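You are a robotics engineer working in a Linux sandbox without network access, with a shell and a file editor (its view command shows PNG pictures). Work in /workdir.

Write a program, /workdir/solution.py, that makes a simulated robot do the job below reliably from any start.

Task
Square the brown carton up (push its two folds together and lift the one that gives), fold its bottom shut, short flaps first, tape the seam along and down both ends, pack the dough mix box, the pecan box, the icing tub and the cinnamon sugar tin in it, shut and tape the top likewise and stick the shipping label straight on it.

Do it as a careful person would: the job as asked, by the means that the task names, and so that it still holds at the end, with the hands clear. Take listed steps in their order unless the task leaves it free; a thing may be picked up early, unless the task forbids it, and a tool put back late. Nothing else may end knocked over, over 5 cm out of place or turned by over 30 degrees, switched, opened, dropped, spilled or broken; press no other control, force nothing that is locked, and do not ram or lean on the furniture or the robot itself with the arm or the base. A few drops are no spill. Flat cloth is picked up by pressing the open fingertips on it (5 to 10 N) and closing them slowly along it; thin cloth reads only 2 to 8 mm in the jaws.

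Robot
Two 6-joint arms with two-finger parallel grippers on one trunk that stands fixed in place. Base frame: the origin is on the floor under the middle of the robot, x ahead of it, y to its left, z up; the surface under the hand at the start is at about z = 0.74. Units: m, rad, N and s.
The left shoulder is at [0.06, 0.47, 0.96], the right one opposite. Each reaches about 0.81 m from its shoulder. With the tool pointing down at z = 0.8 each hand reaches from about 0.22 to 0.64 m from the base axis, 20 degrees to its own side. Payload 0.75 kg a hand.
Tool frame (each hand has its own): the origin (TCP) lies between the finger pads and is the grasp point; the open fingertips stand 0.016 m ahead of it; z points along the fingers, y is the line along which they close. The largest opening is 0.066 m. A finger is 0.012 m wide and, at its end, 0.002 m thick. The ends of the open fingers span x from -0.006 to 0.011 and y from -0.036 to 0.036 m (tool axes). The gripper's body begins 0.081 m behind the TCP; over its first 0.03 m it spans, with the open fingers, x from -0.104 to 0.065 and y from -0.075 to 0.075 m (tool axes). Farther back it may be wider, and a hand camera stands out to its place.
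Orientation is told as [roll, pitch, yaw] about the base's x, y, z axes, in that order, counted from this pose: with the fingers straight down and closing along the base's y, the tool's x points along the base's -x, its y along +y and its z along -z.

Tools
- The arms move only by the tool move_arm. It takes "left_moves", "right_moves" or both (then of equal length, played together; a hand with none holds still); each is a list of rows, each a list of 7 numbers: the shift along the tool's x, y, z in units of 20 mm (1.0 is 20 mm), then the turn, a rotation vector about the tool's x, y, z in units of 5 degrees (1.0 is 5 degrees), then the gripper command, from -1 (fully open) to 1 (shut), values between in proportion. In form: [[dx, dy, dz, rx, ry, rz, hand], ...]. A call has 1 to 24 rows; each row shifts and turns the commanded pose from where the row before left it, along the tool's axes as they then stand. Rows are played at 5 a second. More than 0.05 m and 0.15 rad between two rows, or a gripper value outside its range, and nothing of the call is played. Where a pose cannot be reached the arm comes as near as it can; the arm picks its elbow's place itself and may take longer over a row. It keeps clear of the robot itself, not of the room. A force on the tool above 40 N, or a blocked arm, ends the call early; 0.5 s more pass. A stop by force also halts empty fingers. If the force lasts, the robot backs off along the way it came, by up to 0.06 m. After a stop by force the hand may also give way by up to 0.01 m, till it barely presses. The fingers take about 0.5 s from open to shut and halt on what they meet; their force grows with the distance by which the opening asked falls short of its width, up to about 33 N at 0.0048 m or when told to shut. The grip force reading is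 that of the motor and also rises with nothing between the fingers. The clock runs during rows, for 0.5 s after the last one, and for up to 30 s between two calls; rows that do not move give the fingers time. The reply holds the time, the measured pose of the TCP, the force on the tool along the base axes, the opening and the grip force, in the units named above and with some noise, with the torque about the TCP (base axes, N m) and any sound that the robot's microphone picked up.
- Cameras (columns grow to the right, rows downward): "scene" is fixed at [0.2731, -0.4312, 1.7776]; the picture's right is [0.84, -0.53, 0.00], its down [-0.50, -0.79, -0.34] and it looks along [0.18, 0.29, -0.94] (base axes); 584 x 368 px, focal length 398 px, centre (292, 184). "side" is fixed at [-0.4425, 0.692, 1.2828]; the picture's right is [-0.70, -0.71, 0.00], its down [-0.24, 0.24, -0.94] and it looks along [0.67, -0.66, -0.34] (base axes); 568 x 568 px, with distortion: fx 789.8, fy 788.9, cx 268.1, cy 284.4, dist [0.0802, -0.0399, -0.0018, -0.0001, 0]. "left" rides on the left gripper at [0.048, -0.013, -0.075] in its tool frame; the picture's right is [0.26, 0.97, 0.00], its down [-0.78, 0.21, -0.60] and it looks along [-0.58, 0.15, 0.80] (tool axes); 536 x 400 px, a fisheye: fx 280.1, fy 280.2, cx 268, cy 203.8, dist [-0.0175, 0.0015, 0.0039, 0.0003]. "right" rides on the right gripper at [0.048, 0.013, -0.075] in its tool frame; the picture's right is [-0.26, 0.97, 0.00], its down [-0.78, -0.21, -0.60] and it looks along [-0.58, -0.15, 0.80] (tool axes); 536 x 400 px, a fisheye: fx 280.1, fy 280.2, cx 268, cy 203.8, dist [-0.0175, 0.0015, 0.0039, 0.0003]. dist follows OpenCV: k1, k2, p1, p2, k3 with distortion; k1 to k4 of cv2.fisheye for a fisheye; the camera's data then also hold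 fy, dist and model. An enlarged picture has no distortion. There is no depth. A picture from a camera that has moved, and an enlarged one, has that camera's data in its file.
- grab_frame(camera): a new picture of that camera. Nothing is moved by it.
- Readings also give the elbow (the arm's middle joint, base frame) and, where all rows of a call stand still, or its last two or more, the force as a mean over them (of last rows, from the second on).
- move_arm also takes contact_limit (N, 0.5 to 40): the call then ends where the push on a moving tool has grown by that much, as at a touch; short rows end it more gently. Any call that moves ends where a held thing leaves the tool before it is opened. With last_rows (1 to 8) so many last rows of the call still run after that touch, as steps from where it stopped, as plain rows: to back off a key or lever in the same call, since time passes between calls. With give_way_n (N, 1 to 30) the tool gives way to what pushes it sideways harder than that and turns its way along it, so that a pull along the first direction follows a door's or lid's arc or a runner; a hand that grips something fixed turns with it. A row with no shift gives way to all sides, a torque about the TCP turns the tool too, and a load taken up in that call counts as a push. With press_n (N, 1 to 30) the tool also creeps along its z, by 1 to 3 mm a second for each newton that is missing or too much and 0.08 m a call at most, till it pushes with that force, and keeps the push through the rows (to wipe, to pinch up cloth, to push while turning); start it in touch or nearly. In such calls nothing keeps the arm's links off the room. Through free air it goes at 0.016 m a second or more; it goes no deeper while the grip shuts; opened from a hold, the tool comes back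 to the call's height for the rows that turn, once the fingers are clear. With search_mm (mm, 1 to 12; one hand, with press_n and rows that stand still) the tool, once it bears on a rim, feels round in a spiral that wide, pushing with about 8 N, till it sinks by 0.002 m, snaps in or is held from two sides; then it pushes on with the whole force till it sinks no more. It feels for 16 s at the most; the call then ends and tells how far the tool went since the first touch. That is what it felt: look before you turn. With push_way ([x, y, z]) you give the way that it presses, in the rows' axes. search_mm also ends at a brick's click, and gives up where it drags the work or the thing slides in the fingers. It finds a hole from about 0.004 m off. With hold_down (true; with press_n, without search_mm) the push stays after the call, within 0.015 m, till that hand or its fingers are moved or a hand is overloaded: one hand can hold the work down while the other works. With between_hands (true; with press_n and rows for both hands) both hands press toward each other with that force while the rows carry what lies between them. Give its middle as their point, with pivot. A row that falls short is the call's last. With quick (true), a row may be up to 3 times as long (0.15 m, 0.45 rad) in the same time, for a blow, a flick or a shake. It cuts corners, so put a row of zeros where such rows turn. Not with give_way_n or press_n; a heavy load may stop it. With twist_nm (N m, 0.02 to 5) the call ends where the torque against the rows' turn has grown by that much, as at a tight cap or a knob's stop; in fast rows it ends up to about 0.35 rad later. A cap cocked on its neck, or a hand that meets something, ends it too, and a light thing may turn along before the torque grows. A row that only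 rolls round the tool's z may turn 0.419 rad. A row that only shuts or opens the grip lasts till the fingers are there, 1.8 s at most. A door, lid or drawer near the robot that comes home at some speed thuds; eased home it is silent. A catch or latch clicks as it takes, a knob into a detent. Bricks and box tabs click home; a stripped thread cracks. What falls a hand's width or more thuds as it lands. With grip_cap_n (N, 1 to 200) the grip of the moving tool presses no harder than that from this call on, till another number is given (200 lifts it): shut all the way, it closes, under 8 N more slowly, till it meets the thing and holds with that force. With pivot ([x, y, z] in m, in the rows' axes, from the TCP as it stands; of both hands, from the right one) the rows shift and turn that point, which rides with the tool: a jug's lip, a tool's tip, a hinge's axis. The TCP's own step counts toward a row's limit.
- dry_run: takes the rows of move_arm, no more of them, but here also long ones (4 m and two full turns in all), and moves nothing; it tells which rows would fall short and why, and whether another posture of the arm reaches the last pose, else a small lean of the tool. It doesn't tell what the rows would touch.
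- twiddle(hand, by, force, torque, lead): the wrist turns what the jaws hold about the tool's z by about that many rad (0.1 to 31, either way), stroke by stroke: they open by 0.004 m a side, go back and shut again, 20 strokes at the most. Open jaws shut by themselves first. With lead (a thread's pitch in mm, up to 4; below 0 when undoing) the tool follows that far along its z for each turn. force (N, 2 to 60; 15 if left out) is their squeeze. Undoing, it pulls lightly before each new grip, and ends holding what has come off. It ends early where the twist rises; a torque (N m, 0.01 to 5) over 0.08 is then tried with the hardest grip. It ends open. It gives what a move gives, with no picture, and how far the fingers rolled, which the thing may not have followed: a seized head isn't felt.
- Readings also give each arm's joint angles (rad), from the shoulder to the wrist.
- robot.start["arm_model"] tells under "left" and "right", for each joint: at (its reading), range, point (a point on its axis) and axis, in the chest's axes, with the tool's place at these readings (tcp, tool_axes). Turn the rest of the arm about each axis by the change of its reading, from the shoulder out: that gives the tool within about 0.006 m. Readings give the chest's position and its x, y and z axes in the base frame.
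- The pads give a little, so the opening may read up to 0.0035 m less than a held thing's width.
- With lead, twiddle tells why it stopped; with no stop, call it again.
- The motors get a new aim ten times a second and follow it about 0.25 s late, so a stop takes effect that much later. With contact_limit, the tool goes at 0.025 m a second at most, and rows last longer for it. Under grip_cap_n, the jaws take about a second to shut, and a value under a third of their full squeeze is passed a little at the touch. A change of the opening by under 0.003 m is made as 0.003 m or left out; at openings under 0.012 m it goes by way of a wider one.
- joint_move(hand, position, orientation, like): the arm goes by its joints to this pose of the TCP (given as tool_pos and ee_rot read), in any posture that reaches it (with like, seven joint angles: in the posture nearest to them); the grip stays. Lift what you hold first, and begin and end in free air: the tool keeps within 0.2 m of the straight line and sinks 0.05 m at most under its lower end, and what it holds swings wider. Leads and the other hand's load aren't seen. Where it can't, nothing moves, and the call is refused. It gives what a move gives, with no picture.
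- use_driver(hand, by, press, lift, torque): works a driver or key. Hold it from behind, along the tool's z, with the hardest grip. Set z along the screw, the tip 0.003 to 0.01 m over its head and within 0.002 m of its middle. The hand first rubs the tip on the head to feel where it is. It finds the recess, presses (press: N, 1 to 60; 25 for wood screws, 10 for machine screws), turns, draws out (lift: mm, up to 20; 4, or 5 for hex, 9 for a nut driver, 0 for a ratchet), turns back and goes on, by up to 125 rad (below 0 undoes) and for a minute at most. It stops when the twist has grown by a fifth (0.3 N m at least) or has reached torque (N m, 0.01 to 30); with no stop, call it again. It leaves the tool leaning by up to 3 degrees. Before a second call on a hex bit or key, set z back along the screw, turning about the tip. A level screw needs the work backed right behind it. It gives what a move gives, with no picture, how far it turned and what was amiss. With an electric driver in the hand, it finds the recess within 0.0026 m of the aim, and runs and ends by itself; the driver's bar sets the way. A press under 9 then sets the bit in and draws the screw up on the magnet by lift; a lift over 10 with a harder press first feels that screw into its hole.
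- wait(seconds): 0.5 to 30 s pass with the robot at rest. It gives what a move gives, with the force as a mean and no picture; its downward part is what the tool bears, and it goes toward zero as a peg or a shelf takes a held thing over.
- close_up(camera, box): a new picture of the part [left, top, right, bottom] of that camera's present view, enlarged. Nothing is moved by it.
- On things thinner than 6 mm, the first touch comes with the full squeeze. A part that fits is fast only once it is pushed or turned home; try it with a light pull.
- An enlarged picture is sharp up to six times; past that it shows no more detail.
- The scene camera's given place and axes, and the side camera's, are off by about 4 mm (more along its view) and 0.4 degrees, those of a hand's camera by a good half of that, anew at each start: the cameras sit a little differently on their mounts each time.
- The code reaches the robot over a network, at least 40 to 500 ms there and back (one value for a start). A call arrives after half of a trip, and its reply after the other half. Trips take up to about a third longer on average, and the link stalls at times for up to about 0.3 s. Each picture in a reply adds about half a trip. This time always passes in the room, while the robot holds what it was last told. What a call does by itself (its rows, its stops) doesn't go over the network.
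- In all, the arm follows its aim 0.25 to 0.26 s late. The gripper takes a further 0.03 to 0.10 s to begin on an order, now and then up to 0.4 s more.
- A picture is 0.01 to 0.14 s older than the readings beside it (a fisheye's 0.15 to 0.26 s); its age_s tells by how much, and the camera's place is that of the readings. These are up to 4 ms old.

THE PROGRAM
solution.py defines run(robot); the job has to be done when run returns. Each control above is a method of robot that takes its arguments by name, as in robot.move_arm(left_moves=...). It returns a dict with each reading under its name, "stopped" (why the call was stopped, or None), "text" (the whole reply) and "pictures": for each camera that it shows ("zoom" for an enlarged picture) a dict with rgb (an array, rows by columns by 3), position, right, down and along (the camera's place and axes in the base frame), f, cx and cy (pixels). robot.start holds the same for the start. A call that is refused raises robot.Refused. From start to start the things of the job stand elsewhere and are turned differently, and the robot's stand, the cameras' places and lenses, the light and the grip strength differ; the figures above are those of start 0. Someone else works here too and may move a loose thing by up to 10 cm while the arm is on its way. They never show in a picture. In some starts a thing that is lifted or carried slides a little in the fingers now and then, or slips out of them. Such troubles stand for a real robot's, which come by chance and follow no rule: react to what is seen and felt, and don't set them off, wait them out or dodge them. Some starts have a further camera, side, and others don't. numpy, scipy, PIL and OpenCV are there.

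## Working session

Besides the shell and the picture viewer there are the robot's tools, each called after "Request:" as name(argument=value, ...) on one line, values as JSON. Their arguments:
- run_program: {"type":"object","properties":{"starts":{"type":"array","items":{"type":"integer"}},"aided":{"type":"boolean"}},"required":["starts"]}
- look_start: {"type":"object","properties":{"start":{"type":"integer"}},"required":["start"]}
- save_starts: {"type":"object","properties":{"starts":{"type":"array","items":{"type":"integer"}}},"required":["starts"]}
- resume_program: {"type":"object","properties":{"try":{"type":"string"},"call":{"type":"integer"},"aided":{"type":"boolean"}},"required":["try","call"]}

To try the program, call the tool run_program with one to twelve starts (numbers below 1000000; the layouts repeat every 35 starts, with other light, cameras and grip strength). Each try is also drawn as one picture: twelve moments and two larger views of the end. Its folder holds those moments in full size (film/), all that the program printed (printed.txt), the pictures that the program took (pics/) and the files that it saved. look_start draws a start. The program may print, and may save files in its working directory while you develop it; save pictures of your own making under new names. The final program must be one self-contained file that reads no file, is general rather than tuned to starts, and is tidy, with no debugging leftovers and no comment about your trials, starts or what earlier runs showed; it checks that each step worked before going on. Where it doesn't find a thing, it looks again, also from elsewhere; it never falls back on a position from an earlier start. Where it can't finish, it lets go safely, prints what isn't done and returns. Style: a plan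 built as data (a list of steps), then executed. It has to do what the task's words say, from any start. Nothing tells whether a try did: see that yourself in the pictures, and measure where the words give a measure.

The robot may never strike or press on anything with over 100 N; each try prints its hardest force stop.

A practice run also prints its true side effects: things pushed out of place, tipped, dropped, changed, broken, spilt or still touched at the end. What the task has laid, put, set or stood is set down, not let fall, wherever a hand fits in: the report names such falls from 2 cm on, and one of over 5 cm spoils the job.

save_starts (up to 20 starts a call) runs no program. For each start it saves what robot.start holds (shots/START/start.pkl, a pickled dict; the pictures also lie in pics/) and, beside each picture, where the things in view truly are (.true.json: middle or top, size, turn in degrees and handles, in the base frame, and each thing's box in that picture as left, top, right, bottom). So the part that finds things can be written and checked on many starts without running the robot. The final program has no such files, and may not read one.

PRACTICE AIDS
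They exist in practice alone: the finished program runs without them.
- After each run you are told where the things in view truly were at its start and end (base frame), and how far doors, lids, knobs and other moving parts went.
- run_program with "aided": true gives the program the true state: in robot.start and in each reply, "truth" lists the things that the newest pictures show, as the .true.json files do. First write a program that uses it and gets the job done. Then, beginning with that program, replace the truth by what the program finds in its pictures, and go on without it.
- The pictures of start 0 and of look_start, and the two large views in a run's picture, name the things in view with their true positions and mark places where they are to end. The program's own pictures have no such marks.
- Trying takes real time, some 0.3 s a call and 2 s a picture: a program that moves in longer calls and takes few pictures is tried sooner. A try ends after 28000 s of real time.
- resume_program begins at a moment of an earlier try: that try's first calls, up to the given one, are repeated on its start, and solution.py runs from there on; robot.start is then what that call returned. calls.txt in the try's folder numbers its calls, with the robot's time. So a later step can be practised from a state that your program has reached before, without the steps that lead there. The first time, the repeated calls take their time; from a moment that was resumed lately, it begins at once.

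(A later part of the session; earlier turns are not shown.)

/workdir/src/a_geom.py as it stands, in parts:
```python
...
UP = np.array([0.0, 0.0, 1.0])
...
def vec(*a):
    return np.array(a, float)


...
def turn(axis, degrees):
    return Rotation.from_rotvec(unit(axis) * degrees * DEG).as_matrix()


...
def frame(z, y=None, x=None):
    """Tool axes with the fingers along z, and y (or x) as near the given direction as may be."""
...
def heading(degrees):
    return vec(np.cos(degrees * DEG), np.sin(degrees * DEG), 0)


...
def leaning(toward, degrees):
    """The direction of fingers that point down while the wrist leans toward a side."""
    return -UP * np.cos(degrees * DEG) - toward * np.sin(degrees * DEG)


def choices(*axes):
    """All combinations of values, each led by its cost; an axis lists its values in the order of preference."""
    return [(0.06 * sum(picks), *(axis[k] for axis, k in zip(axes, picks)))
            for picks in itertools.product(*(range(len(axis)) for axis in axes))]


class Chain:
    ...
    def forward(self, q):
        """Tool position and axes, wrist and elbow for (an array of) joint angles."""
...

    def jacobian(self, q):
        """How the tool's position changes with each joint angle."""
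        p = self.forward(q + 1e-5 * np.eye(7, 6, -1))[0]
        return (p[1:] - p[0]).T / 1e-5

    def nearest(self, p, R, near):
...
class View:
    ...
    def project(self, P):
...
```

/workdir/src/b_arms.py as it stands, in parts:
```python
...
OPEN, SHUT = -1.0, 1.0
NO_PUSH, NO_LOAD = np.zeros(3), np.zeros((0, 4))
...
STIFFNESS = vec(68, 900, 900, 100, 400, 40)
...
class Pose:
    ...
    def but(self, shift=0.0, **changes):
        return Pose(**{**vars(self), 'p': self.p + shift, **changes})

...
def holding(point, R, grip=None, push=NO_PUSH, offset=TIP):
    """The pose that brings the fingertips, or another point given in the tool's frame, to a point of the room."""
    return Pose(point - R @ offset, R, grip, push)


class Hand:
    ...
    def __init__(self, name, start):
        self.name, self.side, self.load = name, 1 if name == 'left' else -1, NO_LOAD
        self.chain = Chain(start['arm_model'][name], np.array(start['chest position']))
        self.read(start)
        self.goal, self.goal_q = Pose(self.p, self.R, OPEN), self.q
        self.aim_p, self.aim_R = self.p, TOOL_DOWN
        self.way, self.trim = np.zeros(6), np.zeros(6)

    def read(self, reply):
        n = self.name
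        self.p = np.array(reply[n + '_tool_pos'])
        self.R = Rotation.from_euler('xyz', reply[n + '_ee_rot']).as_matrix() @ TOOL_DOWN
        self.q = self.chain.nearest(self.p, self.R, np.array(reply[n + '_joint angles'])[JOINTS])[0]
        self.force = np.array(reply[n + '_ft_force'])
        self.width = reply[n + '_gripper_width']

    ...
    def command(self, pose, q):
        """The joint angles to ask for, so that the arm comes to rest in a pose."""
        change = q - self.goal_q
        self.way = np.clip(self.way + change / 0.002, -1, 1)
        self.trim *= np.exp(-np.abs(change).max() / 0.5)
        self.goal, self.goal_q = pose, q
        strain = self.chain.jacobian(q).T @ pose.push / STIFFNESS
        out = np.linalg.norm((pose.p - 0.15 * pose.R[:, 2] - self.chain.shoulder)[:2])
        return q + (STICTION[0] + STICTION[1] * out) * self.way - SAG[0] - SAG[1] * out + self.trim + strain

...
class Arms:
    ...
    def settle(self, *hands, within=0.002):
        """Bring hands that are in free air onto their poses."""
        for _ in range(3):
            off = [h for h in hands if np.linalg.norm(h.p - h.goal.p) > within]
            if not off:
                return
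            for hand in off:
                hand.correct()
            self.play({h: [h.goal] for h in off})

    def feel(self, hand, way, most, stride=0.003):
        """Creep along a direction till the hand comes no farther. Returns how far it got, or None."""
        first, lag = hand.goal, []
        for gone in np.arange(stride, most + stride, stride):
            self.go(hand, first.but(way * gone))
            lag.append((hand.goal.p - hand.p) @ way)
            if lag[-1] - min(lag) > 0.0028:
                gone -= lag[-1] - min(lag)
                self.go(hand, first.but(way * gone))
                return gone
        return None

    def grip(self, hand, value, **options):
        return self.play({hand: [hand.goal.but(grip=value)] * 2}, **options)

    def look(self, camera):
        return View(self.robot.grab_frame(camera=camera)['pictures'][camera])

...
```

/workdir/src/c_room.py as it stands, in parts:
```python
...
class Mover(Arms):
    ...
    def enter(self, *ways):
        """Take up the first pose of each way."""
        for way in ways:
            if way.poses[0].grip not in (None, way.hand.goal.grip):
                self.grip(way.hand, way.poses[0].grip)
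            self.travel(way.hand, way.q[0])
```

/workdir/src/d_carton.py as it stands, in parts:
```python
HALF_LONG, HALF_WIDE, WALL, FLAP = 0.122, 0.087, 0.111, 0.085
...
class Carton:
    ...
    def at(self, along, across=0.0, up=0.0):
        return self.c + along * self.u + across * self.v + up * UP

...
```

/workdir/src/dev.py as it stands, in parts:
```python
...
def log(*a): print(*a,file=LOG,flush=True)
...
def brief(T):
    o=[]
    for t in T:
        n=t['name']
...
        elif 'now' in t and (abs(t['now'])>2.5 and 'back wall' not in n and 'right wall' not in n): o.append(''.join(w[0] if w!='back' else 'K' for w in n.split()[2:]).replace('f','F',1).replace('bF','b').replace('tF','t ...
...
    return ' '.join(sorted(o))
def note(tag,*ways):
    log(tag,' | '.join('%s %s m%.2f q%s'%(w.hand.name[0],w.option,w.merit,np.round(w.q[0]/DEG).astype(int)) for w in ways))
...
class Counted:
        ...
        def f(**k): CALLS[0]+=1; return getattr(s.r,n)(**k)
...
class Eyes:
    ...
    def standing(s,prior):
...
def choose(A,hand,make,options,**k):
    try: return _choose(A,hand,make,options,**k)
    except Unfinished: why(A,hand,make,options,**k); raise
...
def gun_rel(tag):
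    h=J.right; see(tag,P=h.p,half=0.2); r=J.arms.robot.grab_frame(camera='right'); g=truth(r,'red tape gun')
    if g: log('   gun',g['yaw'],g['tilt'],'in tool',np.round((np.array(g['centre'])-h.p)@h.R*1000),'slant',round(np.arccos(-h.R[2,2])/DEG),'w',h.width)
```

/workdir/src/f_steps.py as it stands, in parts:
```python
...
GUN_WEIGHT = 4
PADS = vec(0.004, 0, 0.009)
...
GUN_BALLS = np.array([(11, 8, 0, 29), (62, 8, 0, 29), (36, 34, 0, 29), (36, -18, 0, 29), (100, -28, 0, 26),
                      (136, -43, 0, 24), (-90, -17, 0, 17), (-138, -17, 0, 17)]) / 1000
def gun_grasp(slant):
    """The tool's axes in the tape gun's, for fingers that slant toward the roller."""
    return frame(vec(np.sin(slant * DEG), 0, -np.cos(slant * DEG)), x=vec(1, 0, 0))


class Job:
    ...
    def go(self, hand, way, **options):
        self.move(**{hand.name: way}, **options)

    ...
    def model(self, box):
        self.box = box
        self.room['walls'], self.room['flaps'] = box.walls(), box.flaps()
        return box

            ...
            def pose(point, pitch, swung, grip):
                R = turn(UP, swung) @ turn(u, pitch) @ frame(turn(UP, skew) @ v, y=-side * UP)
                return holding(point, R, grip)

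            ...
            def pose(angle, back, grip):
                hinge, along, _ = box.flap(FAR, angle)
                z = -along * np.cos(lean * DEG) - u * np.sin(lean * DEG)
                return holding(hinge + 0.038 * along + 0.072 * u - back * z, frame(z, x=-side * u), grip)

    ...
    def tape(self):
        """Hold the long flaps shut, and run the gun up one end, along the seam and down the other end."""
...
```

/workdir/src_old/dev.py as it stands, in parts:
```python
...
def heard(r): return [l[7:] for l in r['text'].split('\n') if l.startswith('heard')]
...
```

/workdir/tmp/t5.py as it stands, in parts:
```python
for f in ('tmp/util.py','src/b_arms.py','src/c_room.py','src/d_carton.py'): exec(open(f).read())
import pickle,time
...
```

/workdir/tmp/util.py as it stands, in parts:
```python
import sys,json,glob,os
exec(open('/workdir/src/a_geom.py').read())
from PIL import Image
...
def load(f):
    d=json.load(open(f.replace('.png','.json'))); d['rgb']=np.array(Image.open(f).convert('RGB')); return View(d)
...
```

```bash
cd /workdir && cat src/d_carton.py src/f_steps.py src/dev.py src/z_try.py tmp/b.sh tmp/sh2.sh
```

```text
HALF_LONG, HALF_WIDE, WALL, FLAP = 0.122, 0.087, 0.111, 0.085
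LEFT, RIGHT, FAR, NEAR = SIDES = (1, 0), (-1, 0), (0, 1), (0, -1)


class Carton:
    """The standing carton: the middle of its upper rim, its heading and the angles of its upper flaps (90 is shut)."""

    def __init__(self, centre, facing, angles=(0, 0, 0, 0)):
        self.c, self.facing, self.angles = np.array(centre, float), facing, dict(zip(SIDES, angles))
        self.v, self.u = heading(facing), heading(facing + 90)
        self.R = np.column_stack([self.v, self.u, UP])

    def at(self, along, across=0.0, up=0.0):
        return self.c + along * self.u + across * self.v + up * UP

    def out(self, side):
        return side[0] * self.u + side[1] * self.v

    def flap(self, side, angle):
        """The middle of a flap's hinge, the direction from there to its edge, and its outer normal."""
        out, cos, sin = self.out(side), np.cos(angle * DEG), np.sin(angle * DEG)
        hinge = self.at(side[0] * HALF_LONG, side[1] * HALF_WIDE, -0.004 * abs(side[0]))
        return hinge, UP * cos - out * sin, out * cos + UP * sin

    def on(self, side, angle, radius, off=0.002):
        hinge, along, normal = self.flap(side, angle)
        return hinge + radius * along + off * normal

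    def walls(self):
        height = self.c[2] - TABLE
        return [Block(self.at(a * HALF_LONG, b * HALF_WIDE, -height / 2),
                      (0.178 if a else 0.004, 0.248 if b else 0.004, height), self.R) for a, b in SIDES]

    def flaps(self):
        blocks = []
        for side, angle in self.angles.items():
            hinge, along, normal = self.flap(side, angle)
            blocks.append(Block(hinge + FLAP / 2 * along, (FLAP, 0.162 if side[0] else 0.24, 0.004),
                                np.column_stack([along, np.cross(normal, along), normal])))
        return blocks


FACING = 46
GUN_WEIGHT = 4
PADS = vec(0.004, 0, 0.009)
GUN_GRIP, GUN_ROLLER, GUN_SLANT = vec(-0.040, -0.017, -0.002), vec(0.142, -0.051, 0), 56
GUN_BALLS = np.array([(11, 8, 0, 29), (62, 8, 0, 29), (36, 34, 0, 29), (36, -18, 0, 29), (100, -28, 0, 26),
                      (136, -43, 0, 24), (-90, -17, 0, 17), (-138, -17, 0, 17)]) / 1000


def gun_grasp(slant):
    """The tool's axes in the tape gun's, for fingers that slant toward the roller."""
    return frame(vec(np.sin(slant * DEG), 0, -np.cos(slant * DEG)), x=vec(1, 0, 0))


class Job:
    """The steps of the job."""

    def __init__(self, robot):
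        self.arms = Mover(robot)
        self.left, self.right = self.arms.hands
        self.eyes = Eyes(self.arms)
        self.room = self.arms.room

    def move(self, *arguments, **options):
        stopped = self.arms.move(*arguments, **options)
        if stopped:
            raise Unfinished('a move was stopped: ' + stopped)

    def go(self, hand, way, **options):
        self.move(**{hand.name: way}, **options)

    def park(self, *hands):
        for hand in hands:
            self.arms.travel(hand, vec(25 * hand.side, -35, 125, 0, 80, 0) * DEG)

    def model(self, box):
        self.box = box
        self.room['walls'], self.room['flaps'] = box.walls(), box.flaps()
        return box

    def stand_up(self):
        """Take the lying tube by its uppermost bottom flap and stand it on its top flaps."""
        arms, hand = self.arms, self.right
        self.park(self.left, self.right)
        front, facing = self.eyes.lying()
        u, v = heading(facing + 90), heading(facing)
        self.room['walls'] = [Block(front + 0.087 * UP, (0.281, 0.25, 0.178), np.column_stack([v, u, UP]))]
        place = vec(max(0.39, front[0] - 0.08), -0.175, 0)

        def path(skew, side, aside, first, last):
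            def pose(point, pitch, swung, grip):
                R = turn(UP, swung) @ turn(u, pitch) @ frame(turn(UP, skew) @ v, y=-side * UP)
                return holding(point, R, grip)

            edge = front + aside * u - 0.098 * v + 0.175 * UP
            end = place + 0.087 * heading(FACING) + aside * heading(FACING + 90)
            poses = [pose(edge - 0.06 * v + 0.09 * UP, first, 0, OPEN), pose(edge - 0.055 * v + 0.02 * UP, first, 0, OPEN),
                     pose(edge, first, 0, OPEN), pose(edge + 0.004 * v + 0.02 * UP, first, 0, SHUT)]
            for part, back, height, pitch, swung in ((0.15, 0, 0.26, 42, 0), (0.3, 0, 0.31, 60, 0), (0.45, 0, 0.335, 80, 0.1),
                                                     (0.8, 0.05, 0.32, last + 6, 0.7), (1, 0.03, 0.295, last + 3, 1),
                                                     (1, 0.005, 0.275, last, 1)):
                point = vec(*(edge + (end - edge) * part)[:2], TABLE + height) - back * heading(FACING)
                poses.append(pose(point, pitch, swung * (FACING - facing), SHUT))
            clear = poses[-1].but(0.02 * UP, grip=jaw(0.04))
            return poses + [clear, clear.but(0.03 * UP - 0.07 * heading(FACING))]

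        way = arms.choose(hand, path, choices((15, 25, 5, -10), (1, -1), (-0.01, -0.04), (25, 35), (91, 87, 83, 79)),
                          ignore=('walls',))
        note('T1', way)
        arms.enter(way)
        self.go(hand, way.poses[1:3], step=0.015)
        self.go(hand, way.poses[3], step=0.005)
        arms.grip(hand, SHUT)
        see('pinch')
        self.go(hand, way.poses[4:-2], step=0.012, spin=4)
        arms.feel(hand, -UP, 0.04, 0.004)
        arms.grip(hand, jaw(0.04))
        self.go(hand, way.poses[-2:], step=0.015)
        see('stood')
        self.model(Carton(place + (TABLE + WALL + FLAP) * UP, FACING))

    def fold_short(self):
        """Fold both short flaps in, and bend a long one over them so that it keeps them down."""
        arms, left, right = self.arms, self.left, self.right
        self.park(left, right)
        box = self.model(self.eyes.standing(self.box))
        u, v = box.u, box.v
        angles = np.linspace(0, 97, 9)

        def two_tips(lean):
            R = frame(leaning(u, lean), x=u)
            ready = holding(box.on(LEFT, 0, 0.066, 0.03), R, OPEN)
            poses = [holding(box.on(LEFT, a, 0.066), R, OPEN) for a in angles]
            return [ready.but(0.03 * UP + 0.01 * u), ready] + poses + [poses[-1].but(0.09 * u + 0.05 * UP)]

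        def one_pad(lean, tilt):
            R = frame(turn(u, -tilt) @ leaning(-u, lean), x=-v)
            pad = TIP + vec(0, 0.033 * np.sign(-u @ R[:, 1]), 0)
            ready = holding(box.on(RIGHT, 0, 0.07, 0.02), R, OPEN, offset=pad)
            poses = [holding(box.on(RIGHT, a, 0.07), R, OPEN, offset=pad) for a in angles]
            wedge = holding(box.at(0, -0.005, -0.024), R, OPEN)
            return [ready.but(0.045 * UP), ready] + poses + [wedge.but(0.012 * UP), wedge, wedge.but(-0.14 * R[:, 2])]

        rules = dict(ignore=('flaps',), touch=('walls',))
        pusher = arms.choose(left, two_tips, choices((58, 52, 65, 72)), **rules)
        wedger = arms.choose(right, one_pad, choices((8,), (12, 18, 6)), **rules)
        note('S1', pusher, wedger)
        arms.enter(wedger, pusher)
        self.move(pusher.poses[1], wedger.poses[1])
        see('beside')
        self.move(pusher.poses[2:11], wedger.poses[2:11], step=0.01)
        see('shorts')
        self.go(right, wedger.poses[11:13], step=0.005)
        self.go(left, pusher.poses[11], step=0.015)
        see('wedged')
        box.angles.update({LEFT: 100, RIGHT: 100})
        self.model(box)

    def fold_long(self):
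        """Fold both long flaps over the short ones, and keep them shut with the left hand's two fingertips."""
        arms, left, right = self.arms, self.left, self.right
        box = self.model(self.eyes.standing(self.box))
        u, v = box.u, box.v

        def pinch(lean, side):
            def pose(angle, back, grip):
                hinge, along, _ = box.flap(FAR, angle)
                z = -along * np.cos(lean * DEG) - u * np.sin(lean * DEG)
                return holding(hinge + 0.038 * along + 0.072 * u - back * z, frame(z, x=-side * u), grip)

            return ([pose(0, 0.09, jaw(0.05)), pose(0, 0, jaw(0.05))] + [pose(a, 0, SHUT) for a in (16, 32, 48, 64, 52, 40)]
                    + [pose(40, 0.09, jaw(0.03))])

        def finger(lean, away):
            def pose(angle, along=0.07, off=0.003):
                return holding(box.on(NEAR, angle, 0.062, off) + along * u, R, SHUT)

            toward = heading(box.facing + away)
            R = frame(leaning(toward, lean), x=toward)
            return ([pose(0, off=0.03).but(0.04 * UP), pose(0, off=0.03)] + [pose(a) for a in (0, 15, 30, 45, 60, 75, 88)]
                    + [pose(88, -0.04), pose(90, -0.04, 0.08)])

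        def straddle(lean, along):
            R = frame(leaning(u, lean), x=u)
            return [holding(box.at(along, across, up), R, OPEN)
                    for across, up in ((0.035, 0.095), (0.032, 0.055), (0.012, 0.038), (0, 0.02), (0, 0.002))]

        rules = dict(ignore=('flaps',), touch=('walls',), gap=0.01)
        bender = arms.choose(left, pinch, choices((52, 58, 46, 64, 70), (1, -1)), **rules)
        closer = arms.choose(right, finger, choices((35, 28, 45), (210, 230, 190)), width=0.0, **rules)
        holder = arms.choose(left, straddle, choices((50, 56, 44), (0.045, 0.06)), **rules)
        note('S3', bender, closer, holder)
        arms.enter(bender)
        self.go(left, bender.poses[1], step=0.015)
        arms.grip(left, SHUT)
        see('pinch')
        self.go(left, bender.poses[2:6], spin=4)
        see('bent')
        arms.grip(right, SHUT)
        self.go(right, right.goal.but(-0.14 * right.goal.R[:, 2]), step=0.012)
        box.angles[FAR] = 60
        self.model(box)
        see('out')
        arms.enter(closer)
        self.go(right, closer.poses[1])
        self.move([bender.poses[k].but(push=-force * v) for k, force in zip((5, 5, 5, 5, 6, 7, 7), (0, 3, 4, 3, 1.5, 0, 0))],
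                  closer.poses[2:9], step=0.01, spin=4)
        see('near')
        self.go(right, closer.poses[9], step=0.015)
        self.go(right, closer.poses[9].but(-0.006 * UP, push=-12 * UP), step=0.005)
        see('near shut')
        arms.grip(left, jaw(0.03))
        self.go(left, bender.poses[8], step=0.015)
        box.angles.update({LEFT: 90, RIGHT: 90, NEAR: 90, FAR: 35})
        self.model(box)
        see('released')
        arms.enter(holder)
        self.go(left, holder.poses[1:], step=0.01)
        self.go(left, holder.poses[-1].but(-0.008 * UP, push=-14 * UP), step=0.005)
        see('both')
        self.go(right, [closer.poses[9], closer.poses[10]], step=0.015)
        box.angles[FAR] = 90
        self.model(box)
        see('held')

    def fetch_gun(self):
        arms, hand = self.arms, self.right
        centre, facing = self.gun_home = self.eyes.gun()
        G = turn(UP, facing)

        def path(skew, roll, slant):
            R = G @ turn(UP, skew) @ turn(vec(1, 0, 0), roll) @ gun_grasp(slant)
            grasp = holding(centre + G @ GUN_GRIP, R, jaw(0.05), offset=PADS)
            return [grasp.but(0.07 * UP), grasp, grasp.but(0.04 * UP, grip=SHUT), grasp.but(0.16 * UP, grip=SHUT)]

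        way = arms.choose(hand, path, choices((0, -7, 7, -14, 14), (0, -6, 6), (15, 5)), touch=('table',), gap=0.01)
        note('gun', way)
        arms.enter(way)
        self.go(hand, way.poses[1], step=0.01)
        arms.settle(hand)
        arms.grip(hand, SHUT)
        arms.grip(hand, SHUT)
        gun_rel('shut')
        self.go(hand, way.poses[2], step=0.01)
        gun_rel('4')
        self.go(hand, way.poses[3], step=0.015)
        gun_rel('22')
        self.gun_way = way
        hand.load = np.column_stack([(GUN_BALLS[:, :3] - GUN_GRIP) @ gun_grasp(GUN_SLANT) + PADS, GUN_BALLS[:, 3]])
        self.go(hand, hand.goal.but(0.14 * UP, R=hand.goal.R @ turn(vec(0, 1, 0), 35)))
        for k in range(3):
            gun_rel('level')
            arms.take(arms.robot.wait(seconds=5))

    def tape(self):
        """Hold the long flaps shut, and run the gun up one end, along the seam and down the other end."""
        arms, left, right = self.arms, self.left, self.right
        box = self.model(self.eyes.standing(self.box))
        u, v = box.u, box.v
        grasp = gun_grasp(GUN_SLANT)
        roller = (GUN_ROLLER - GUN_GRIP) @ grasp + PADS

        def fingertip(lean, away):
            toward = heading(box.facing + away)
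            R = frame(leaning(toward, lean), x=toward)
            return [holding(box.at(0.06, 0.064, up), R, SHUT) for up in (0.04, 0.002)]

        def rolling(along, up, normal, tilt, off=0.0):
            n = turn(v, normal) @ UP
            G = frame(-v, x=turn(v, tilt) @ -UP)
            return holding(box.at(along, 0, up) + (0.012 + off) * n, G @ grasp, SHUT, GUN_WEIGHT * UP, roller), n

        def stations(first, middle, last):
            end = HALF_LONG + 0.002
            return ([(-end, up, 90, first) for up in (-0.062, -0.045, -0.03, -0.015, 0.002)]
                    + [(-end, 0.002, a, first + (-5 - first) * (90 - a) / 90) for a in (60, 30, 0)]
                    + [(along, 0.002, 0, np.interp(along, (-end, 0, end), (-5, middle, -25)))
                       for along in np.linspace(-end, end, 13)[1:]]
                    + [(end, 0.002, -a, -25 + (last + 25) * a / 90) for a in (30, 60, 90)]
                    + [(end, up, -90, last) for up in (-0.015, -0.03, -0.045, -0.062)])

        def stroke(*tilts):
            line = stations(*tilts)
            return ([rolling(*line[0], 0.025)[0]] + [rolling(*s)[0] for s in line]
                    + [rolling(*line[-1], 0.01)[0]])

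        rules = dict(ignore=('flaps',), touch=('walls',))
        bracer = arms.choose(left, fingertip, choices((48, 42, 55), (45, 55, 35, 65)), gap=0.005, width=0.0, **rules)
        runner = arms.choose(right, stroke, choices((30, 20, 10, 2), (-10, -20), (-70, -62, -55, -48)), width=0.022, **rules)
        note('tape', bracer, runner)
        arms.enter(runner)
        self.go(right, runner.poses[0])
        arms.settle(right)
        gun_rel('beside')
        line = stations(*runner.option)
        self.go(right, rolling(*line[0], 0.005)[0], step=0.01)
        shift = np.zeros(3)
        for k, station in enumerate(line):
            pose, n = rolling(*station)
            for again in range(3 if k == 0 else 1):
                self.go(right, pose.but(shift, push=pose.push - (FORCE + 3 * n[2]) * n), step=0.008)
                shift = np.clip(shift + 0.7 * n * (n @ (right.p - right.goal.p)), -0.02, 0.02)
                see('%d %s' % (k, np.round((right.p - pose.p) @ box.R * 1000)), cam=0 if k % 3 else 'side')
            if k == 11:
                self.go(left, left.goal.but(0.05 * UP, push=NO_PUSH), step=0.015)
                arms.grip(left, SHUT)
                self.go(left, bracer.poses, step=0.015)
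                self.go(left, bracer.poses[-1].but(-0.003 * UP, push=-16 * UP), step=0.005)
                see('braced')
FORCE=6


np.set_printoptions(precision=4, suppress=True, linewidth=200)
LOG=open('log.txt','a'); J=None; CAM='side'
def log(*a): print(*a,file=LOG,flush=True)
def truth(r,name):
    for t in r.get('truth',[]):
        if t['name']==name: return t
def brief(T):
    o=[]
    for t in T:
        n=t['name']
        if n=='brown carton': o.append('BOX%.0f,%.0f,%.0f/y%.0f/t%s'%(*np.array(t['centre'])*1000,t['yaw'],t['tilt']))
        elif 'now' in t and (abs(t['now'])>2.5 and 'back wall' not in n and 'right wall' not in n): o.append(''.join(w[0] if w!='back' else 'K' for w in n.split()[2:]).replace('f','F',1).replace('bF','b').replace('tF','t').replace('bf','b').replace('tf','t')+'%.0f'%t['now'])
        elif "gun" in n and (t['tilt'] or len(J.right.load)): o.append('GUN%.0f,%.0f,%.0f/t%s'%(*((np.array(t['centre'])-J.box.c)@J.box.R*1000),t['tilt']))
    return ' '.join(sorted(o))
def note(tag,*ways):
    log(tag,' | '.join('%s %s m%.2f q%s'%(w.hand.name[0],w.option,w.merit,np.round(w.q[0]/DEG).astype(int)) for w in ways))
def see(tag,cam='side',P=None,half=0.24):
    A=J.arms; T=[]
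    if cam:
        if cam=='side' and not has_side(): cam='scene'
        V=VIEWS.get(cam) or VIEWS.setdefault(cam,A.look(cam)); P=vec(0.4,-0.17,0.92) if P is None else P
        h=half*V.f[0]/np.linalg.norm(P-V.p); c=V.project(P); H,W=V.rgb.shape[:2]; h=min(h,H/2-1); c=np.clip(c,h,vec(W,H)-h)
        T=A.robot.close_up(camera=cam,box=[float(x) for x in (*(c-h),*(c+h))]).get('truth',[])
    else: T=A.reply.get('truth',[])
    s=f"{tag} #{CALLS[0]} "
    for h in A.hands:
        t=str(np.round((h.p-h.goal.p)*1000).astype(int))
        if h.side>0 and np.linalg.norm(h.p-PREV[0])<0.001: continue
        if h.side>0: PREV[0]=h.p
        if np.linalg.norm(h.p[:2]-vec(0.4,-0.2))<0.42: s+=f"|{h.name[0]} e{np.round((h.p-h.goal.p)*1000).astype(int)} F{np.round(h.force).astype(int)} w{h.width*1000:.0f} "
    b=brief(T).split(); new=[x for x in b if x not in LAST]; LAST[:]=b or LAST
    log(s,A.heard.replace('heard: ','*'),' '.join(new)); A.heard=''
PREV=[0]; VIEWS={}; CALLS=[0]; LAST=[]
class Counted:
    def __init__(s,r): s.r=r; s.start=r.start; s.Refused=r.Refused
    def __getattr__(s,n):
        def f(**k): CALLS[0]+=1; return getattr(s.r,n)(**k)
        return f
class Eyes:
    def __init__(s,A): s.A=A; s.T={}
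    def grab(s,cams=('scene',)):
        s.T={t['name']:t for c in cams for t in s.A.robot.grab_frame(camera=c)['truth']}; return s.T
    def lying(s):
        t=s.grab()['brown carton']; return vec(*t['centre'][:2],TABLE),t['yaw']+90
    def standing(s,prior):
        T=s.grab(('scene','side') if has_side() else ('scene',)); F=[x for n,x in T.items() if n.endswith('flap')]
        long=lambda x:'front' in x['name'] or 'back' in x['name']
        fs=[((bearing(x['axis'])+(90 if long(x) else 0))-FACING+90)%180-90+FACING for x in F]
        f=np.mean([a for a,x in zip(fs,F) if long(x)] or fs); B=Carton(prior.c,f); C=[]; S=[]
        for x in F:
            d=np.array(x['pivot'])-prior.c; side=(0,int(np.sign(d@B.v))) if long(x) else (int(np.sign(d@B.u)),0); S.append(side)
            C.append(np.array(x['pivot'])-B.out(side)*(0.0865 if long(x) else 0.1215))
        top=max(x['pivot'][2] for x in F); c=np.mean(C,0); c[2]=0.937 if top>0.9 else 0.851; B=Carton(c,f,list(prior.angles.values()))
        for x,side in zip(F,S):
            if x['pivot'][2]>c[2]-0.03: B.angles[side]=x['now']
        log(' box',B.c,round(f),list(B.angles.values()),'top',top); return B
    def gun(s):
        A=s.A; A.grip(A.right,OPEN); A.enter(A.choose(A.right,lambda k:[Pose(vec(0.44,-0.55,0.93),turn(UP,k)@gun_grasp(38))],choices((10,-10,20,-20)))); g=s.grab(('right','scene'))['red tape gun']
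        return np.array(g['centre']),g['yaw']
def begin(robot,call0=0,grips=(OPEN,OPEN),angles=(0,0,0,0)):
    global J
    CALLS[0]=call0; J=Job(Counted(robot)); A=J.arms
    for h,g in zip(A.hands,grips):
        h.goal.grip=OPEN if g=='hold' else g; A.jump(h,h.q)
        if g=='hold': A.go(h,h.goal.but(-0.011*UP,push=-14*UP))
    J.box=Carton((0.4,-0.18,0.937),FACING,angles)
    return J
def why(A,hand,make,options,touch=(),ignore=(),width=0.066,gap=0.02):
    out=[]
    for o in options:
        P=make(*o[1:])
        for fl in (0,1):
            q,room=hand.chain.inverse(np.array([p.p for p in P]),np.array([p.R for p in P]),fl)
            g=A.gaps(hand,q,width,touch,ignore); j=np.abs(np.diff(q,axis=0)).max(initial=0)
            names=[n for n in A.room if n not in ignore and A.gaps(hand,q,width,touch,[m for m in A.room if m!=n]).min()<0.003]
            sc=min((room.min()-0.07)/0.2,(np.abs(q[:,4]).min()-0.2)/0.2,g.min()/gap,(1-j)*3)
            out.append((sc,'%s fl%d room %.2f@%d q5 %.0f@%d jump %.2f gap %.0f@%d %s q%s'%(o[1:],fl,room.min(),room.argmin(),np.abs(q[:,4]).min()/DEG,np.abs(q[:,4]).argmin(),j,g.min()*1000,g.argmin(),names,np.round(q[room.argmin()]/DEG).astype(int))))
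    for s in sorted(out,reverse=True)[:4]: log('   ',s[1])
_choose=Mover.choose
def choose(A,hand,make,options,**k):
    try: return _choose(A,hand,make,options,**k)
    except Unfinished: why(A,hand,make,options,**k); raise
Mover.choose=choose
def has_side():
    if 'side' not in VIEWS:
        try: VIEWS['side']=J.arms.look('side')
        except J.arms.robot.Refused: VIEWS['side']=None
    return VIEWS['side'] is not None
def gun_rel(tag):
    h=J.right; see(tag,P=h.p,half=0.2); r=J.arms.robot.grab_frame(camera='right'); g=truth(r,'red tape gun')
    if g: log('   gun',g['yaw'],g['tilt'],'in tool',np.round((np.array(g['centre'])-h.p)@h.R*1000),'slant',round(np.arccos(-h.R[2,2])/DEG),'w',h.width)
def run(robot):
    J=begin(robot,137,("hold",SHUT),(90,90,90,90))
    try:
        J.model(J.eyes.standing(J.box)); J.fetch_gun(); J.tape()
    except Unfinished as e: log('UNF',e)
#!/bin/bash
# b.sh call grips 'statements'   builds solution.py for development
cd /workdir
cat > src/z_try.py <<E
def run(robot):
    J=begin(robot,$1,($2),(${A:-0,0,0,0}))
    try:
        $3
    except Unfinished as e: log('UNF',e)
E
cat src/[a-c]_*.py src/d_carton.py src/f_*.py src/dev.py src/z_try.py > solution.py; python3 -m py_compile solution.py
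#!/bin/bash
cd /workdir; rm -f tmp/a.png; d=${5:-$(ls -dt runs/* | head -1)}; date +%T; sed 's/  */ /g; s/\[ /[/g' $d/log.txt | cut -c1-220 | tail -${N:-70}
[ "$2" -gt 0 ] && python3 tmp/mont.py tmp/a.png $3 $4 $(ls $d/pics/*$1.png | tail -$2); true
```

```bash
cd /workdir && ls runs | tail -5; d=$(ls -d runs/061*); sed 's/  */ /g; s/\[ /[/g' $d/log.txt | cut -c1-200; echo; d=$(ls -d runs/045*); sed 's/  */ /g; s/\[ /[/g' $d/log.txt | cut -c1-220; cat src_old/exp24.py
```

```text
057_start24
058_start24
059_start24
060_start24
061_start24
 box [0.4287 -0.1957 0.937 ] 57 [89.8, 89.8, 90.0, 89.3] top 0.937
gun r (-14, -6, 15) m1.64 q[1 9 126 -19 35 -145]
shut #156 |l e[0 -2 11] F[-2 3 13] w66 |r e[1 -1 -2] F[-6 0 6] w23 BOX384,-270,881/y-33/t90 Fb89 Kb90 lb90 lw92 rb90
 gun -11.0 0 in tool [40. -31. 12.] slant 16 w 0.023
4 #159 |r e[-5 -1 -7] F[-1 0 -13] w22 GUN-230,-192,-144/t14
 gun -16.0 14 in tool [40. -27. 22.] slant 15 w 0.0219
22 #162 |r e[-4 -1 -7] F[1 0 -12] w22 GUN-235,-195,-31/t23
 gun -19.0 23 in tool [39. -22. 29.] slant 15 w 0.0216
level #165 |r e[-4 0 -7] F[10 1 0] w22 Fb90 GUN-227,-196,130/t11
 gun -17.0 11 in tool [33. -27. 34.] slant 49 w 0.0216
level #168 |r e[-4 0 -8] F[9 0 -2] w22 GUN-227,-196,129/t11
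 gun -17.0 11 in tool [33. -27. 35.] slant 49 w 0.0216
level #171 |r e[-5 0 -8] F[6 1 -2] w22 GUN-228,-196,129/t11
 gun -17.0 11 in tool [33. -26. 35.] slant 49 w 0.0216
 box [0.4287 -0.1958 0.937 ] 57 [90.0, 90.0, 90.2, 89.5] top 0.937
tape l (48, 45) m1.96 q[53 39 58 28 42 -38] | r (2, -10, -70) m1.79 q[8 27 57 27 75 -51]
beside #182 |r e[1 0 1] F[14 1 -5] w22 GUN2,-220,76/t89
 gun -57.0 89 in tool [30. -18. 44.] slant 34 w 0.0216
0 [10. 16. -4.] #186 |r e[-8 18 -4] F[22 4 1] w22 GUN13,-178,72/t89
0 [5. 19. -1.] #188 |r e[-4 9 -1] F[23 3 1] w22 BOX384,-271,881/y-33/t90 GUN8,-175,74/t89
0 [4. 21. -1.] #190 |r e[-1 5 -1] F[24 3 0] w22 GUN7,-174,75/t89
1 [2. 23. -3.] #191 |r e[-2 4 -3] F[6 -1 -12] w22 GUN5,-172,90/t88
2 [3. 26. -1.] #192 |r e[-1 4 -1] F[2 -2 -12] w22 GUN6,-171,107/t89
3 [2. 27. -2.] #194 |r e[-1 3 -2] F[-13 -6 -14] w22 GUN6,-170,121/t89
4 [5. 27. -3.] #195 |r e[0 4 -3] F[-15 -6 -14] w22 *rip GUN8,-170,138/t89
5 [5. 27. -6.] #196 |r e[0 4 -6] F[25 3 5] w22 *rip GUN8,-163,144/t88
6 [4. 24. -6.] #198 |r e[2 0 -4] F[22 3 7] w22 GUN7,-155,151/t89
7 [-2. 17. -9.] #199 |r e[5 -9 -5] F[20 4 5] w22 GUN1,-150,152/t88
8 [-7. 7. -9.] #200 |r e[10 -19 -2] F[18 2 7] w22 *rip GUN-4,-138,155/t89
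9 [-7. 7. -10.] #202 |r e[11 -19 -2] F[19 1 6] w23 BOX375,-265,881/y-32/t90 GUN-4,-118,155/t89
10 [-6. 4. -11.] #203 |r e[14 -20 -2] F[18 1 6] w23 BOX362,-255,881/y-32/t90 GUN-2,-98,155/t89
11 [-5. 5. -13.] #204 |r e[13 -19 -2] F[16 3 4] w23 BOX345,-242,881/y-32/t90 GUN-1,-75,155/t89
braced #209 |l e[3 1 0] F[8 -9 11] w0 |r e[-2 -1 -4] F[6 4 -2] w22 BOX291,-207,881/y-35/t90 GUN6,-47,147/t89
12 [-0. 14. -20.] #211 |r e[8 -10 -8] F[16 6 2] w22 GUN4,-37,143/t88
13 [1. 14. -26.] #212 |r e[9 -8 -8] F[15 7 3] w22 *rip BOX280,-199,881/y-36/t90 GUN6,-17,140/t89
14 [-1. 6. -28.] #213 |r e[15 -15 -8] F[14 4 -1] w22 BOX270,-190,881/y-38/t90 GUN4,2,140/t89
15 [-2. -4. -28.] #215 |r e[22 -21 -8] F[17 4 0] w23 GUN4,19,144/t89
16 [-1. 14. -13.] #216 |r e[8 -10 7] F[2 0 4] w24 *rip GUN9,66,161/t89
17 [3. 22. -13.] #217 |r e[3 -3 3] F[-1 -5 -2] w23 *rip GUN12,103,161/t89
18 [3. 23. -13.] #219 |r e[2 -2 0] F[0 -7 -2] w23 *rip GUN13,134,160/t89
19 [1. 24. -14.] #220 |r e[0 -3 -1] F[0 -9 -4] w23 *rip GUN11,164,159/t89
20 [3. 12. -17.] #221 |r e[11 -8 -3] F[1 -11 -5] w22 GUN12,200,146/t89
21 [8. 2. -18.] #223 |r e[20 -7 1] F[1 -12 -1] w22 *rip GUN17,233,124/t89 lw92
22 [7. -5. -17.] #224 |r e[16 -6 3] F[2 -11 1] w22 GUN17,260,92/t89
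23 [8. -12. -12.] #225 |l e[2 2 0] F[2 -3 10] w0 |r e[13 -3 8] F[-3 6 10] w23 GUN19,253,84/t89
24 [10. -18. -4.] #227 |r e[11 1 16] F[-4 5 14] w24 GUN23,249,78/t85
25 [12. -28. -7.] #228 |r e[16 0 13] F[-1 5 13] w27 *rip GUN24,240,65/t70
26 [12. -29. -3.] #229 |r e[10 4 17] F[-2 8 15] w29 GUN25,240,55/t64

 snap BOX[0.272, -0.201, 0.881] yaw-78.0 tilt90 Kbf=90.2 fbf=90.2 lbf=89.9 lw=89.8 rbf=89.9 rw=89.8 {'name': 'red tape gun', 'centre': [0.404, -0.384, 1.027], 'size': [0.307, 0.125, 0.058], 'yaw': -46.0, 'tilt': 94, 'foo
near e [-3. -2. -6.] F [-4. -6. -10.] [] gun uvz -189 -3 87 yaw -74 tilt 90 [0.272, -0.201, 0.881] [90.3, 90.3]
push 0 e [-2. -2. -6.] F [-5. -6. -9.] [] gun uvz -168 -3 87 yaw -73 tilt 90 [0.272, -0.201, 0.881] [90.3, 90.3]
push 4 e [2. -2. -5.] F [-7. -6. -9.] [] gun uvz -165 -3 88 yaw -74 tilt 90 [0.272, -0.201, 0.881] [90.3, 90.3]
push 8 e [7. -4. -5.] F [-5. -3. -6.] [] gun uvz -161 -4 89 yaw -73 tilt 90 [0.272, -0.201, 0.881] [90.3, 90.3]
push 12 e [10. -4. -5.] F [-7. -3. -4.] [] gun uvz -159 -4 89 yaw -72 tilt 90 [0.272, -0.201, 0.881] [90.3, 90.3]
up 0.015 e [13. -6. -8.] F [-4. 2. -10.] ['rip'] gun uvz -156 -6 102 yaw -73 tilt 90 [0.272, -0.201, 0.881] [90.3, 90.3]
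up 0.03 e [14. -6. -10.] F [-3. 2. -12.] [] gun uvz -156 -5 115 yaw -73 tilt 90 [0.272, -0.201, 0.881] [90.3, 90.3]
up 0.045 e [15. -5. -9.] F [-4. 1. -11.] [] gun uvz -156 -5 131 yaw -72 tilt 90 [0.272, -0.201, 0.881] [90.3, 90.3]
up 0.055 e [15. -5. -10.] F [-4. 2. -12.] ['rip'] gun uvz -156 -5 141 yaw -72 tilt 90 [0.272, -0.201, 0.881] [90.3, 90.3]
corner 30 e [11. -6. -9.] F [-9. -5. -9.] [] gun uvz -149 -5 151 yaw -72 tilt 90 [0.272, -0.201, 0.881] [90.3, 90.3]
corner 60 e [8. -4. -10.] F [-5. -6. -10.] [] gun uvz -147 -5 155 yaw -73 tilt 90 [0.272, -0.201, 0.881] [90.3, 90.3]
corner 90 e [1. -1. -10.] F [-4. -7. -10.] [] gun uvz -149 -3 155 yaw -76 tilt 90 [0.272, -0.201, 0.881] [90.3, 90.3]
along 0.02 e [-9. 0. -8.] F [-8. -5. -7.] ['rip'] gun uvz -134 -1 159 yaw -76 tilt 90 [0.272, -0.201, 0.881] [90.3, 90.3]
along 0.04 e [-2. -1. -5.] F [-5. -4. -4.] ['rip'] gun uvz -104 -1 163 yaw -72 tilt 91 [0.272, -0.201, 0.881] [90.3, 90.3]
along 0.06 e [-3. -1. -4.] F [-6. -4. -3.] ['rip'] gun uvz -85 -1 163 yaw -72 tilt 91 [0.272, -0.201, 0.881] [90.3, 90.3]
along 0.08 e [-2. -1. -4.] F [-6. -5. -4.] ['rip'] gun uvz -64 -2 163 yaw -72 tilt 91 [0.272, -0.201, 0.881] [90.3, 90.3]
x e [-2. -1. -4.] F [-6. -5. -4.] ['rip'] gun uvz -64 -2 163 yaw -72 tilt 91 [0.272, -0.201, 0.881] [90.3, 90.3]
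left off e [-2. -1. -4.] F [-5. -3. -2.] [] gun uvz -63 -2 163 yaw -72 tilt 91 [0.272, -0.201, 0.881] [90.3, 90.3]
along 0.12 e [-0. -2. -7.] F [-9. -5. -4.] ['rip'] gun uvz 4 -4 163 yaw -74 tilt 90 [0.272, -0.201, 0.881] [90.3, 90.2]
along 0.16 e [-0. -2. -8.] F [-12. -5. -6.] ['rip'] gun uvz 70 -4 159 yaw -76 tilt 90 [0.272, -0.201, 0.881] [90.2, 90.2]
along 0.2 e [0. -2. -11.] F [-17. -5. -7.] [] gun uvz 136 -5 151 yaw -76 tilt 90 [0.272, -0.201, 0.881] [90.2, 90.2]
along 0.248 e [3. -3. -16.] F [-16. -6. -8.] ['snap'] gun uvz 197 -9 141 yaw -77 tilt 90 [0.272, -0.201, 0.881] [90.2, 90.2]
x e [3. -3. -16.] F [-16. -6. -8.] ['snap'] gun uvz 197 -9 141 yaw -77 tilt 90 [0.272, -0.201, 0.881] [90.2, 90.2]
x e [3. -3. -16.] F [-16. -6. -8.] ['snap'] gun uvz 197 -9 141 yaw -77 tilt 90 [0.272, -0.201, 0.881] [90.2, 90.2]
def run(robot):
    A=Arms(robot); L,R=A.left,A.right
    R.goal.grip=SHUT
    A.jump(R,R.goal)
    r=snap(A,'',('scene','side')); S=View(r['pictures']['side']); T=A.look('scene')
    c,u,v=standing(r); B=Up(c,u,v)
    def hold(a,h,T=50):
        z=-UP*np.cos(T*DEG)-u*np.sin(T*DEG)
        return holding(c+a*u+h*UP,frame(z,x=u),vec(0.002,0,0.016),OPEN)
    A.jump(L,hold(0.04,0.01)); A.move(left=hold(0.04,-0.028),step=0.008)
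    def see(t,P=None,cam=None):
        r=A.reply; b=r['truth']
        if cam:
            V=T if cam=='scene' else S; hf=60 if cam=='scene' else 120
            b=robot.close_up(camera=cam,box=list(np.r_[V.project(P)-hf,V.project(P)+hf]))['truth']
        g=truth({'truth':b},'red tape gun'); o=''
        if g: d=np.array(g['centre'])-c; o='gun uvz %d %d %d yaw %d tilt %d'%(d@u*1000,d@v*1000,d[2]*1000,g['yaw'],g['tilt'])
        k=truth({'truth':b},'brown carton')
        log(t,'e',np.round(np.array([u,v,UP])@(R.p-R.goal.p)*1000),'F',np.round(np.array([u,v,UP])@R.force),heard(r),r['stopped'] or ('REACH' if 'out of reach' in r['text'] else ''),o,k and k['centre'],[x['now'] for x in b if 'k bottom' in x['name'] or 'front bottom' in x['name']])
    hp=vec(-0.182,0.034,0); th=36
    hR=frame(vec(np.sin(th*DEG),0,-np.cos(th*DEG)),x=vec(-1,0,0))
    def hang(P,phi,push=NO_PUSH):
        zg=-v; G=frame(zg,x=turn(zg,-phi)@(-UP))
        return Pose(P+G@hp-0.003*v,G@hR,SHUT,push)
    P0=c-(0.124+0.012)*u-0.055*UP
    A.move(right=hang(P0-0.02*u,-5),step=0.008); see('near',P0,'scene')
    for f in (0,4,8,12):
        A.move(right=hang(P0,-5,f*u),step=0.008); see('push %d'%f)
    for h in (0.015,0.03,0.045,0.055):
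        A.move(right=hang(P0+h*UP,-5,12*u),step=0.008); see('up %g'%h)
    K=c-0.124*u+0.002*UP
    for a in (30,60,90):
        n=-u*np.cos(a*DEG)+UP*np.sin(a*DEG)
        A.move(right=hang(K+0.012*n,-8,-12*n),step=0.008); see('corner %d'%a)
    for a in (0.02,0.04,0.06,0.08):
        A.move(right=hang(K+0.012*UP+a*u,-10,-12*UP),step=0.008); see('along %g'%a)
    see('x',K,'scene')
    A.move(left=[hold(0.04,0.03),hold(0.2,0.1)]); see('left off',c,'side')
    A.jump(L,Pose(vec(0.3,0.4,1.05),TOOL_DOWN))
    for a,phi in ((0.12,-20),(0.16,-30),(0.2,-40),(0.248,-45)):
        A.move(right=hang(K+0.012*UP+a*u,phi,-10*UP),step=0.008); see('along %g'%a)
    see('x',c,'scene'); see('x',c,'side')
```

```bash
cd /workdir && python3 - <<'E'
import re
s=open('src/a_geom.py').read()
s=s.replace('''    def jacobian(self, q):
        """How the tool's position changes with each joint angle."""
        p = self.forward(q + 1e-5 * np.eye(7, 6, -1))[0]
        return (p[1:] - p[0]).T / 1e-5
''','''    def torques(self, q, force, point):
        """The joint torques that exert a force at a point given in the tool's frame."""
        p, R, _, _ = self.forward(q + 1e-5 * np.eye(7, 6, -1))
        work = (p + R @ point) @ force
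        return (work[1:] - work[0]) / 1e-5
''')
open('src/a_geom.py','w').write(s)
s=open('src/b_arms.py').read()
s=s.replace('''        strain = self.chain.jacobian(q).T @ pose.push / STIFFNESS
''','''        strain = self.chain.torques(q, pose.push, self.point)
        if self.weight:
            strain += self.chain.torques(q, self.weight * UP, self.load[:, :3].mean(0))
        strain /= STIFFNESS
''')
s=s.replace('''        self.name, self.side, self.load = name, 1 if name == 'left' else -1, NO_LOAD
''','''        self.name, self.side = name, 1 if name == 'left' else -1
        self.carry()
''')
s=s.replace('''    def read(self, reply):
        n = self.name
''','''    def carry(self, load=NO_LOAD, weight=0, point=(0, 0, 0)):
        """Tell what is held: balls that fill it, its weight and the point that does its work, in the tool's frame."""
        self.load, self.weight, self.point = load, weight, vec(*point)

    def lag(self):
        """How far the working point is behind its wanted place."""
        return self.goal.p - self.p + (self.goal.R - self.R) @ self.point

    def read(self, reply):
        n = self.name
''')
s=s.replace("off = [h for h in hands if np.linalg.norm(h.p - h.goal.p) > within]","off = [h for h in hands if np.linalg.norm(h.lag()) > within]")
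s=s.replace("lag.append((hand.goal.p - hand.p) @ way)","lag.append(hand.lag() @ way)")
open('src/b_arms.py','w').write(s)

s=open('src/f_steps.py').read()
a=s.index("        arms.grip(hand, SHUT)\n        arms.grip(hand, SHUT)\n        gun_rel('shut')")
b=s.index("    def tape(self):")
s=s[:a]+'''        arms.grip(hand, SHUT)
        arms.grip(hand, SHUT)
        self.go(hand, way.poses[2], step=0.01)
        self.go(hand, way.poses[3], step=0.015)
        self.gun_way = way
        self.carry_gun()
        self.go(hand, hand.goal.but(0.14 * UP, R=hand.goal.R @ turn(vec(0, 1, 0), 35)))
        gun_rel('level')

    def carry_gun(self):
        grasp = gun_grasp(GUN_SLANT)
        self.right.carry(np.column_stack([(GUN_BALLS[:, :3] - GUN_GRIP) @ grasp + PADS, GUN_BALLS[:, 3]]), GUN_WEIGHT,
                         (GUN_ROLLER - GUN_GRIP) @ grasp + PADS)

'''+s[b:]
a=s.index("    def tape(self):")
s=s[:a]+'''    def tape(self):
        """Hold the long flaps shut, and run the gun up one end, along the seam and down the other end."""
        arms, left, right = self.arms, self.left, self.right
        box = self.model(self.eyes.standing(self.box))
        u, v, end = box.u, box.v, HALF_LONG + 0.014

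        def fingertip(lean, away):
            toward = heading(box.facing + away)
            R = frame(leaning(toward, lean), x=toward)
            return [holding(box.at(0.06, 0.064, up), R, SHUT) for up in (0.04, 0.002)]

        def roller(along, up, tilt, push=NO_PUSH):
            R = frame(-v, x=turn(v, tilt) @ -UP) @ gun_grasp(GUN_SLANT)
            return holding(box.at(along, 0, up), R, SHUT, push, right.point)

        def stroke(first, middle, last):
            return ([roller(-end - 0.01, 0.04, first), roller(-end - 0.03, 0.03, first), roller(-end - 0.03, -0.06, first),
                     roller(-end + 0.02, -0.06, first), roller(-end + 0.02, 0.014, first)]
                    + [roller(along, 0.014, np.interp(along, (-end, 0, end), (first, middle, -30)))
                       for along in np.linspace(-0.09, end, 6)]
                    + [roller(end, 0.01, last), roller(end, -0.06, last)])

        rules = dict(ignore=('flaps', 'walls'))
        bracer = arms.choose(left, fingertip, choices((48, 42, 55), (45, 55, 35, 65)), gap=0.005, width=0.0, **rules)
        runner = arms.choose(right, stroke, choices((10, 2, 20), (-10, -20), (-70, -62, -55, -48)), width=0.022, **rules)
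        note('tape', bracer, runner)
        first, middle, last = runner.option
        arms.enter(runner)
        self.go(right, runner.poses[0])
        arms.settle(right)
        gun_rel('hover')
        arms.look('left')
        self.go(right, runner.poses[1:3], step=0.015)
        arms.settle(right)
        tell('beside')
        self.go(left, left.goal.but(push=-22 * UP - 2 * u))
        log(arms.feel(right, u, 0.08, 0.004))
        tell('felt', 'scene')
        for force in (2, 4, 6, 8, 10):
            self.go(right, right.goal.but(push=force * u))
            tell('push %d' % force)
            self.go(right, right.goal.but(0.008 * UP), step=0.004)
            tell('  up')
        tell('end', 'scene')
'''
open('src/f_steps.py','w').write(s)
s=open('src/dev.py').read()
s+='''def tell(tag,cam=None,half=0.13):
    A=J.arms; h=J.right; B=J.box; P=h.p+h.R@h.point
    T=A.reply.get('truth',[])
    if cam:
        V=VIEWS.get(cam) or VIEWS.setdefault(cam,A.look(cam)); c=V.project(P+0.03*UP); k=half*V.f[0]/np.linalg.norm(P-V.p); H,W=V.rgb.shape[:2]; c=np.clip(c,k,vec(W,H)-k)
        T=A.robot.close_up(camera=cam,box=[float(x) for x in (*(c-k),*(c+k))]).get('truth',[])
    b=brief(T).split(); new=[x for x in b if x not in LAST]; LAST[:]=b or LAST
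    log('%s #%d vuz%s lag%s w%.1f'%(tag,CALLS[0],np.round((P-B.c)@B.R*1000).astype(int),np.round(h.lag()@B.R*1000).astype(int),h.width*1000),A.heard.replace('heard: ','*'),' '.join(new)); A.heard=''
'''
open('src/dev.py','w').write(s)
E
A=90,90,90,90 tmp/b.sh 137 '"hold",SHUT' 'J.model(J.eyes.standing(J.box)); J.fetch_gun(); J.tape()'
```

```text
(no output)
```

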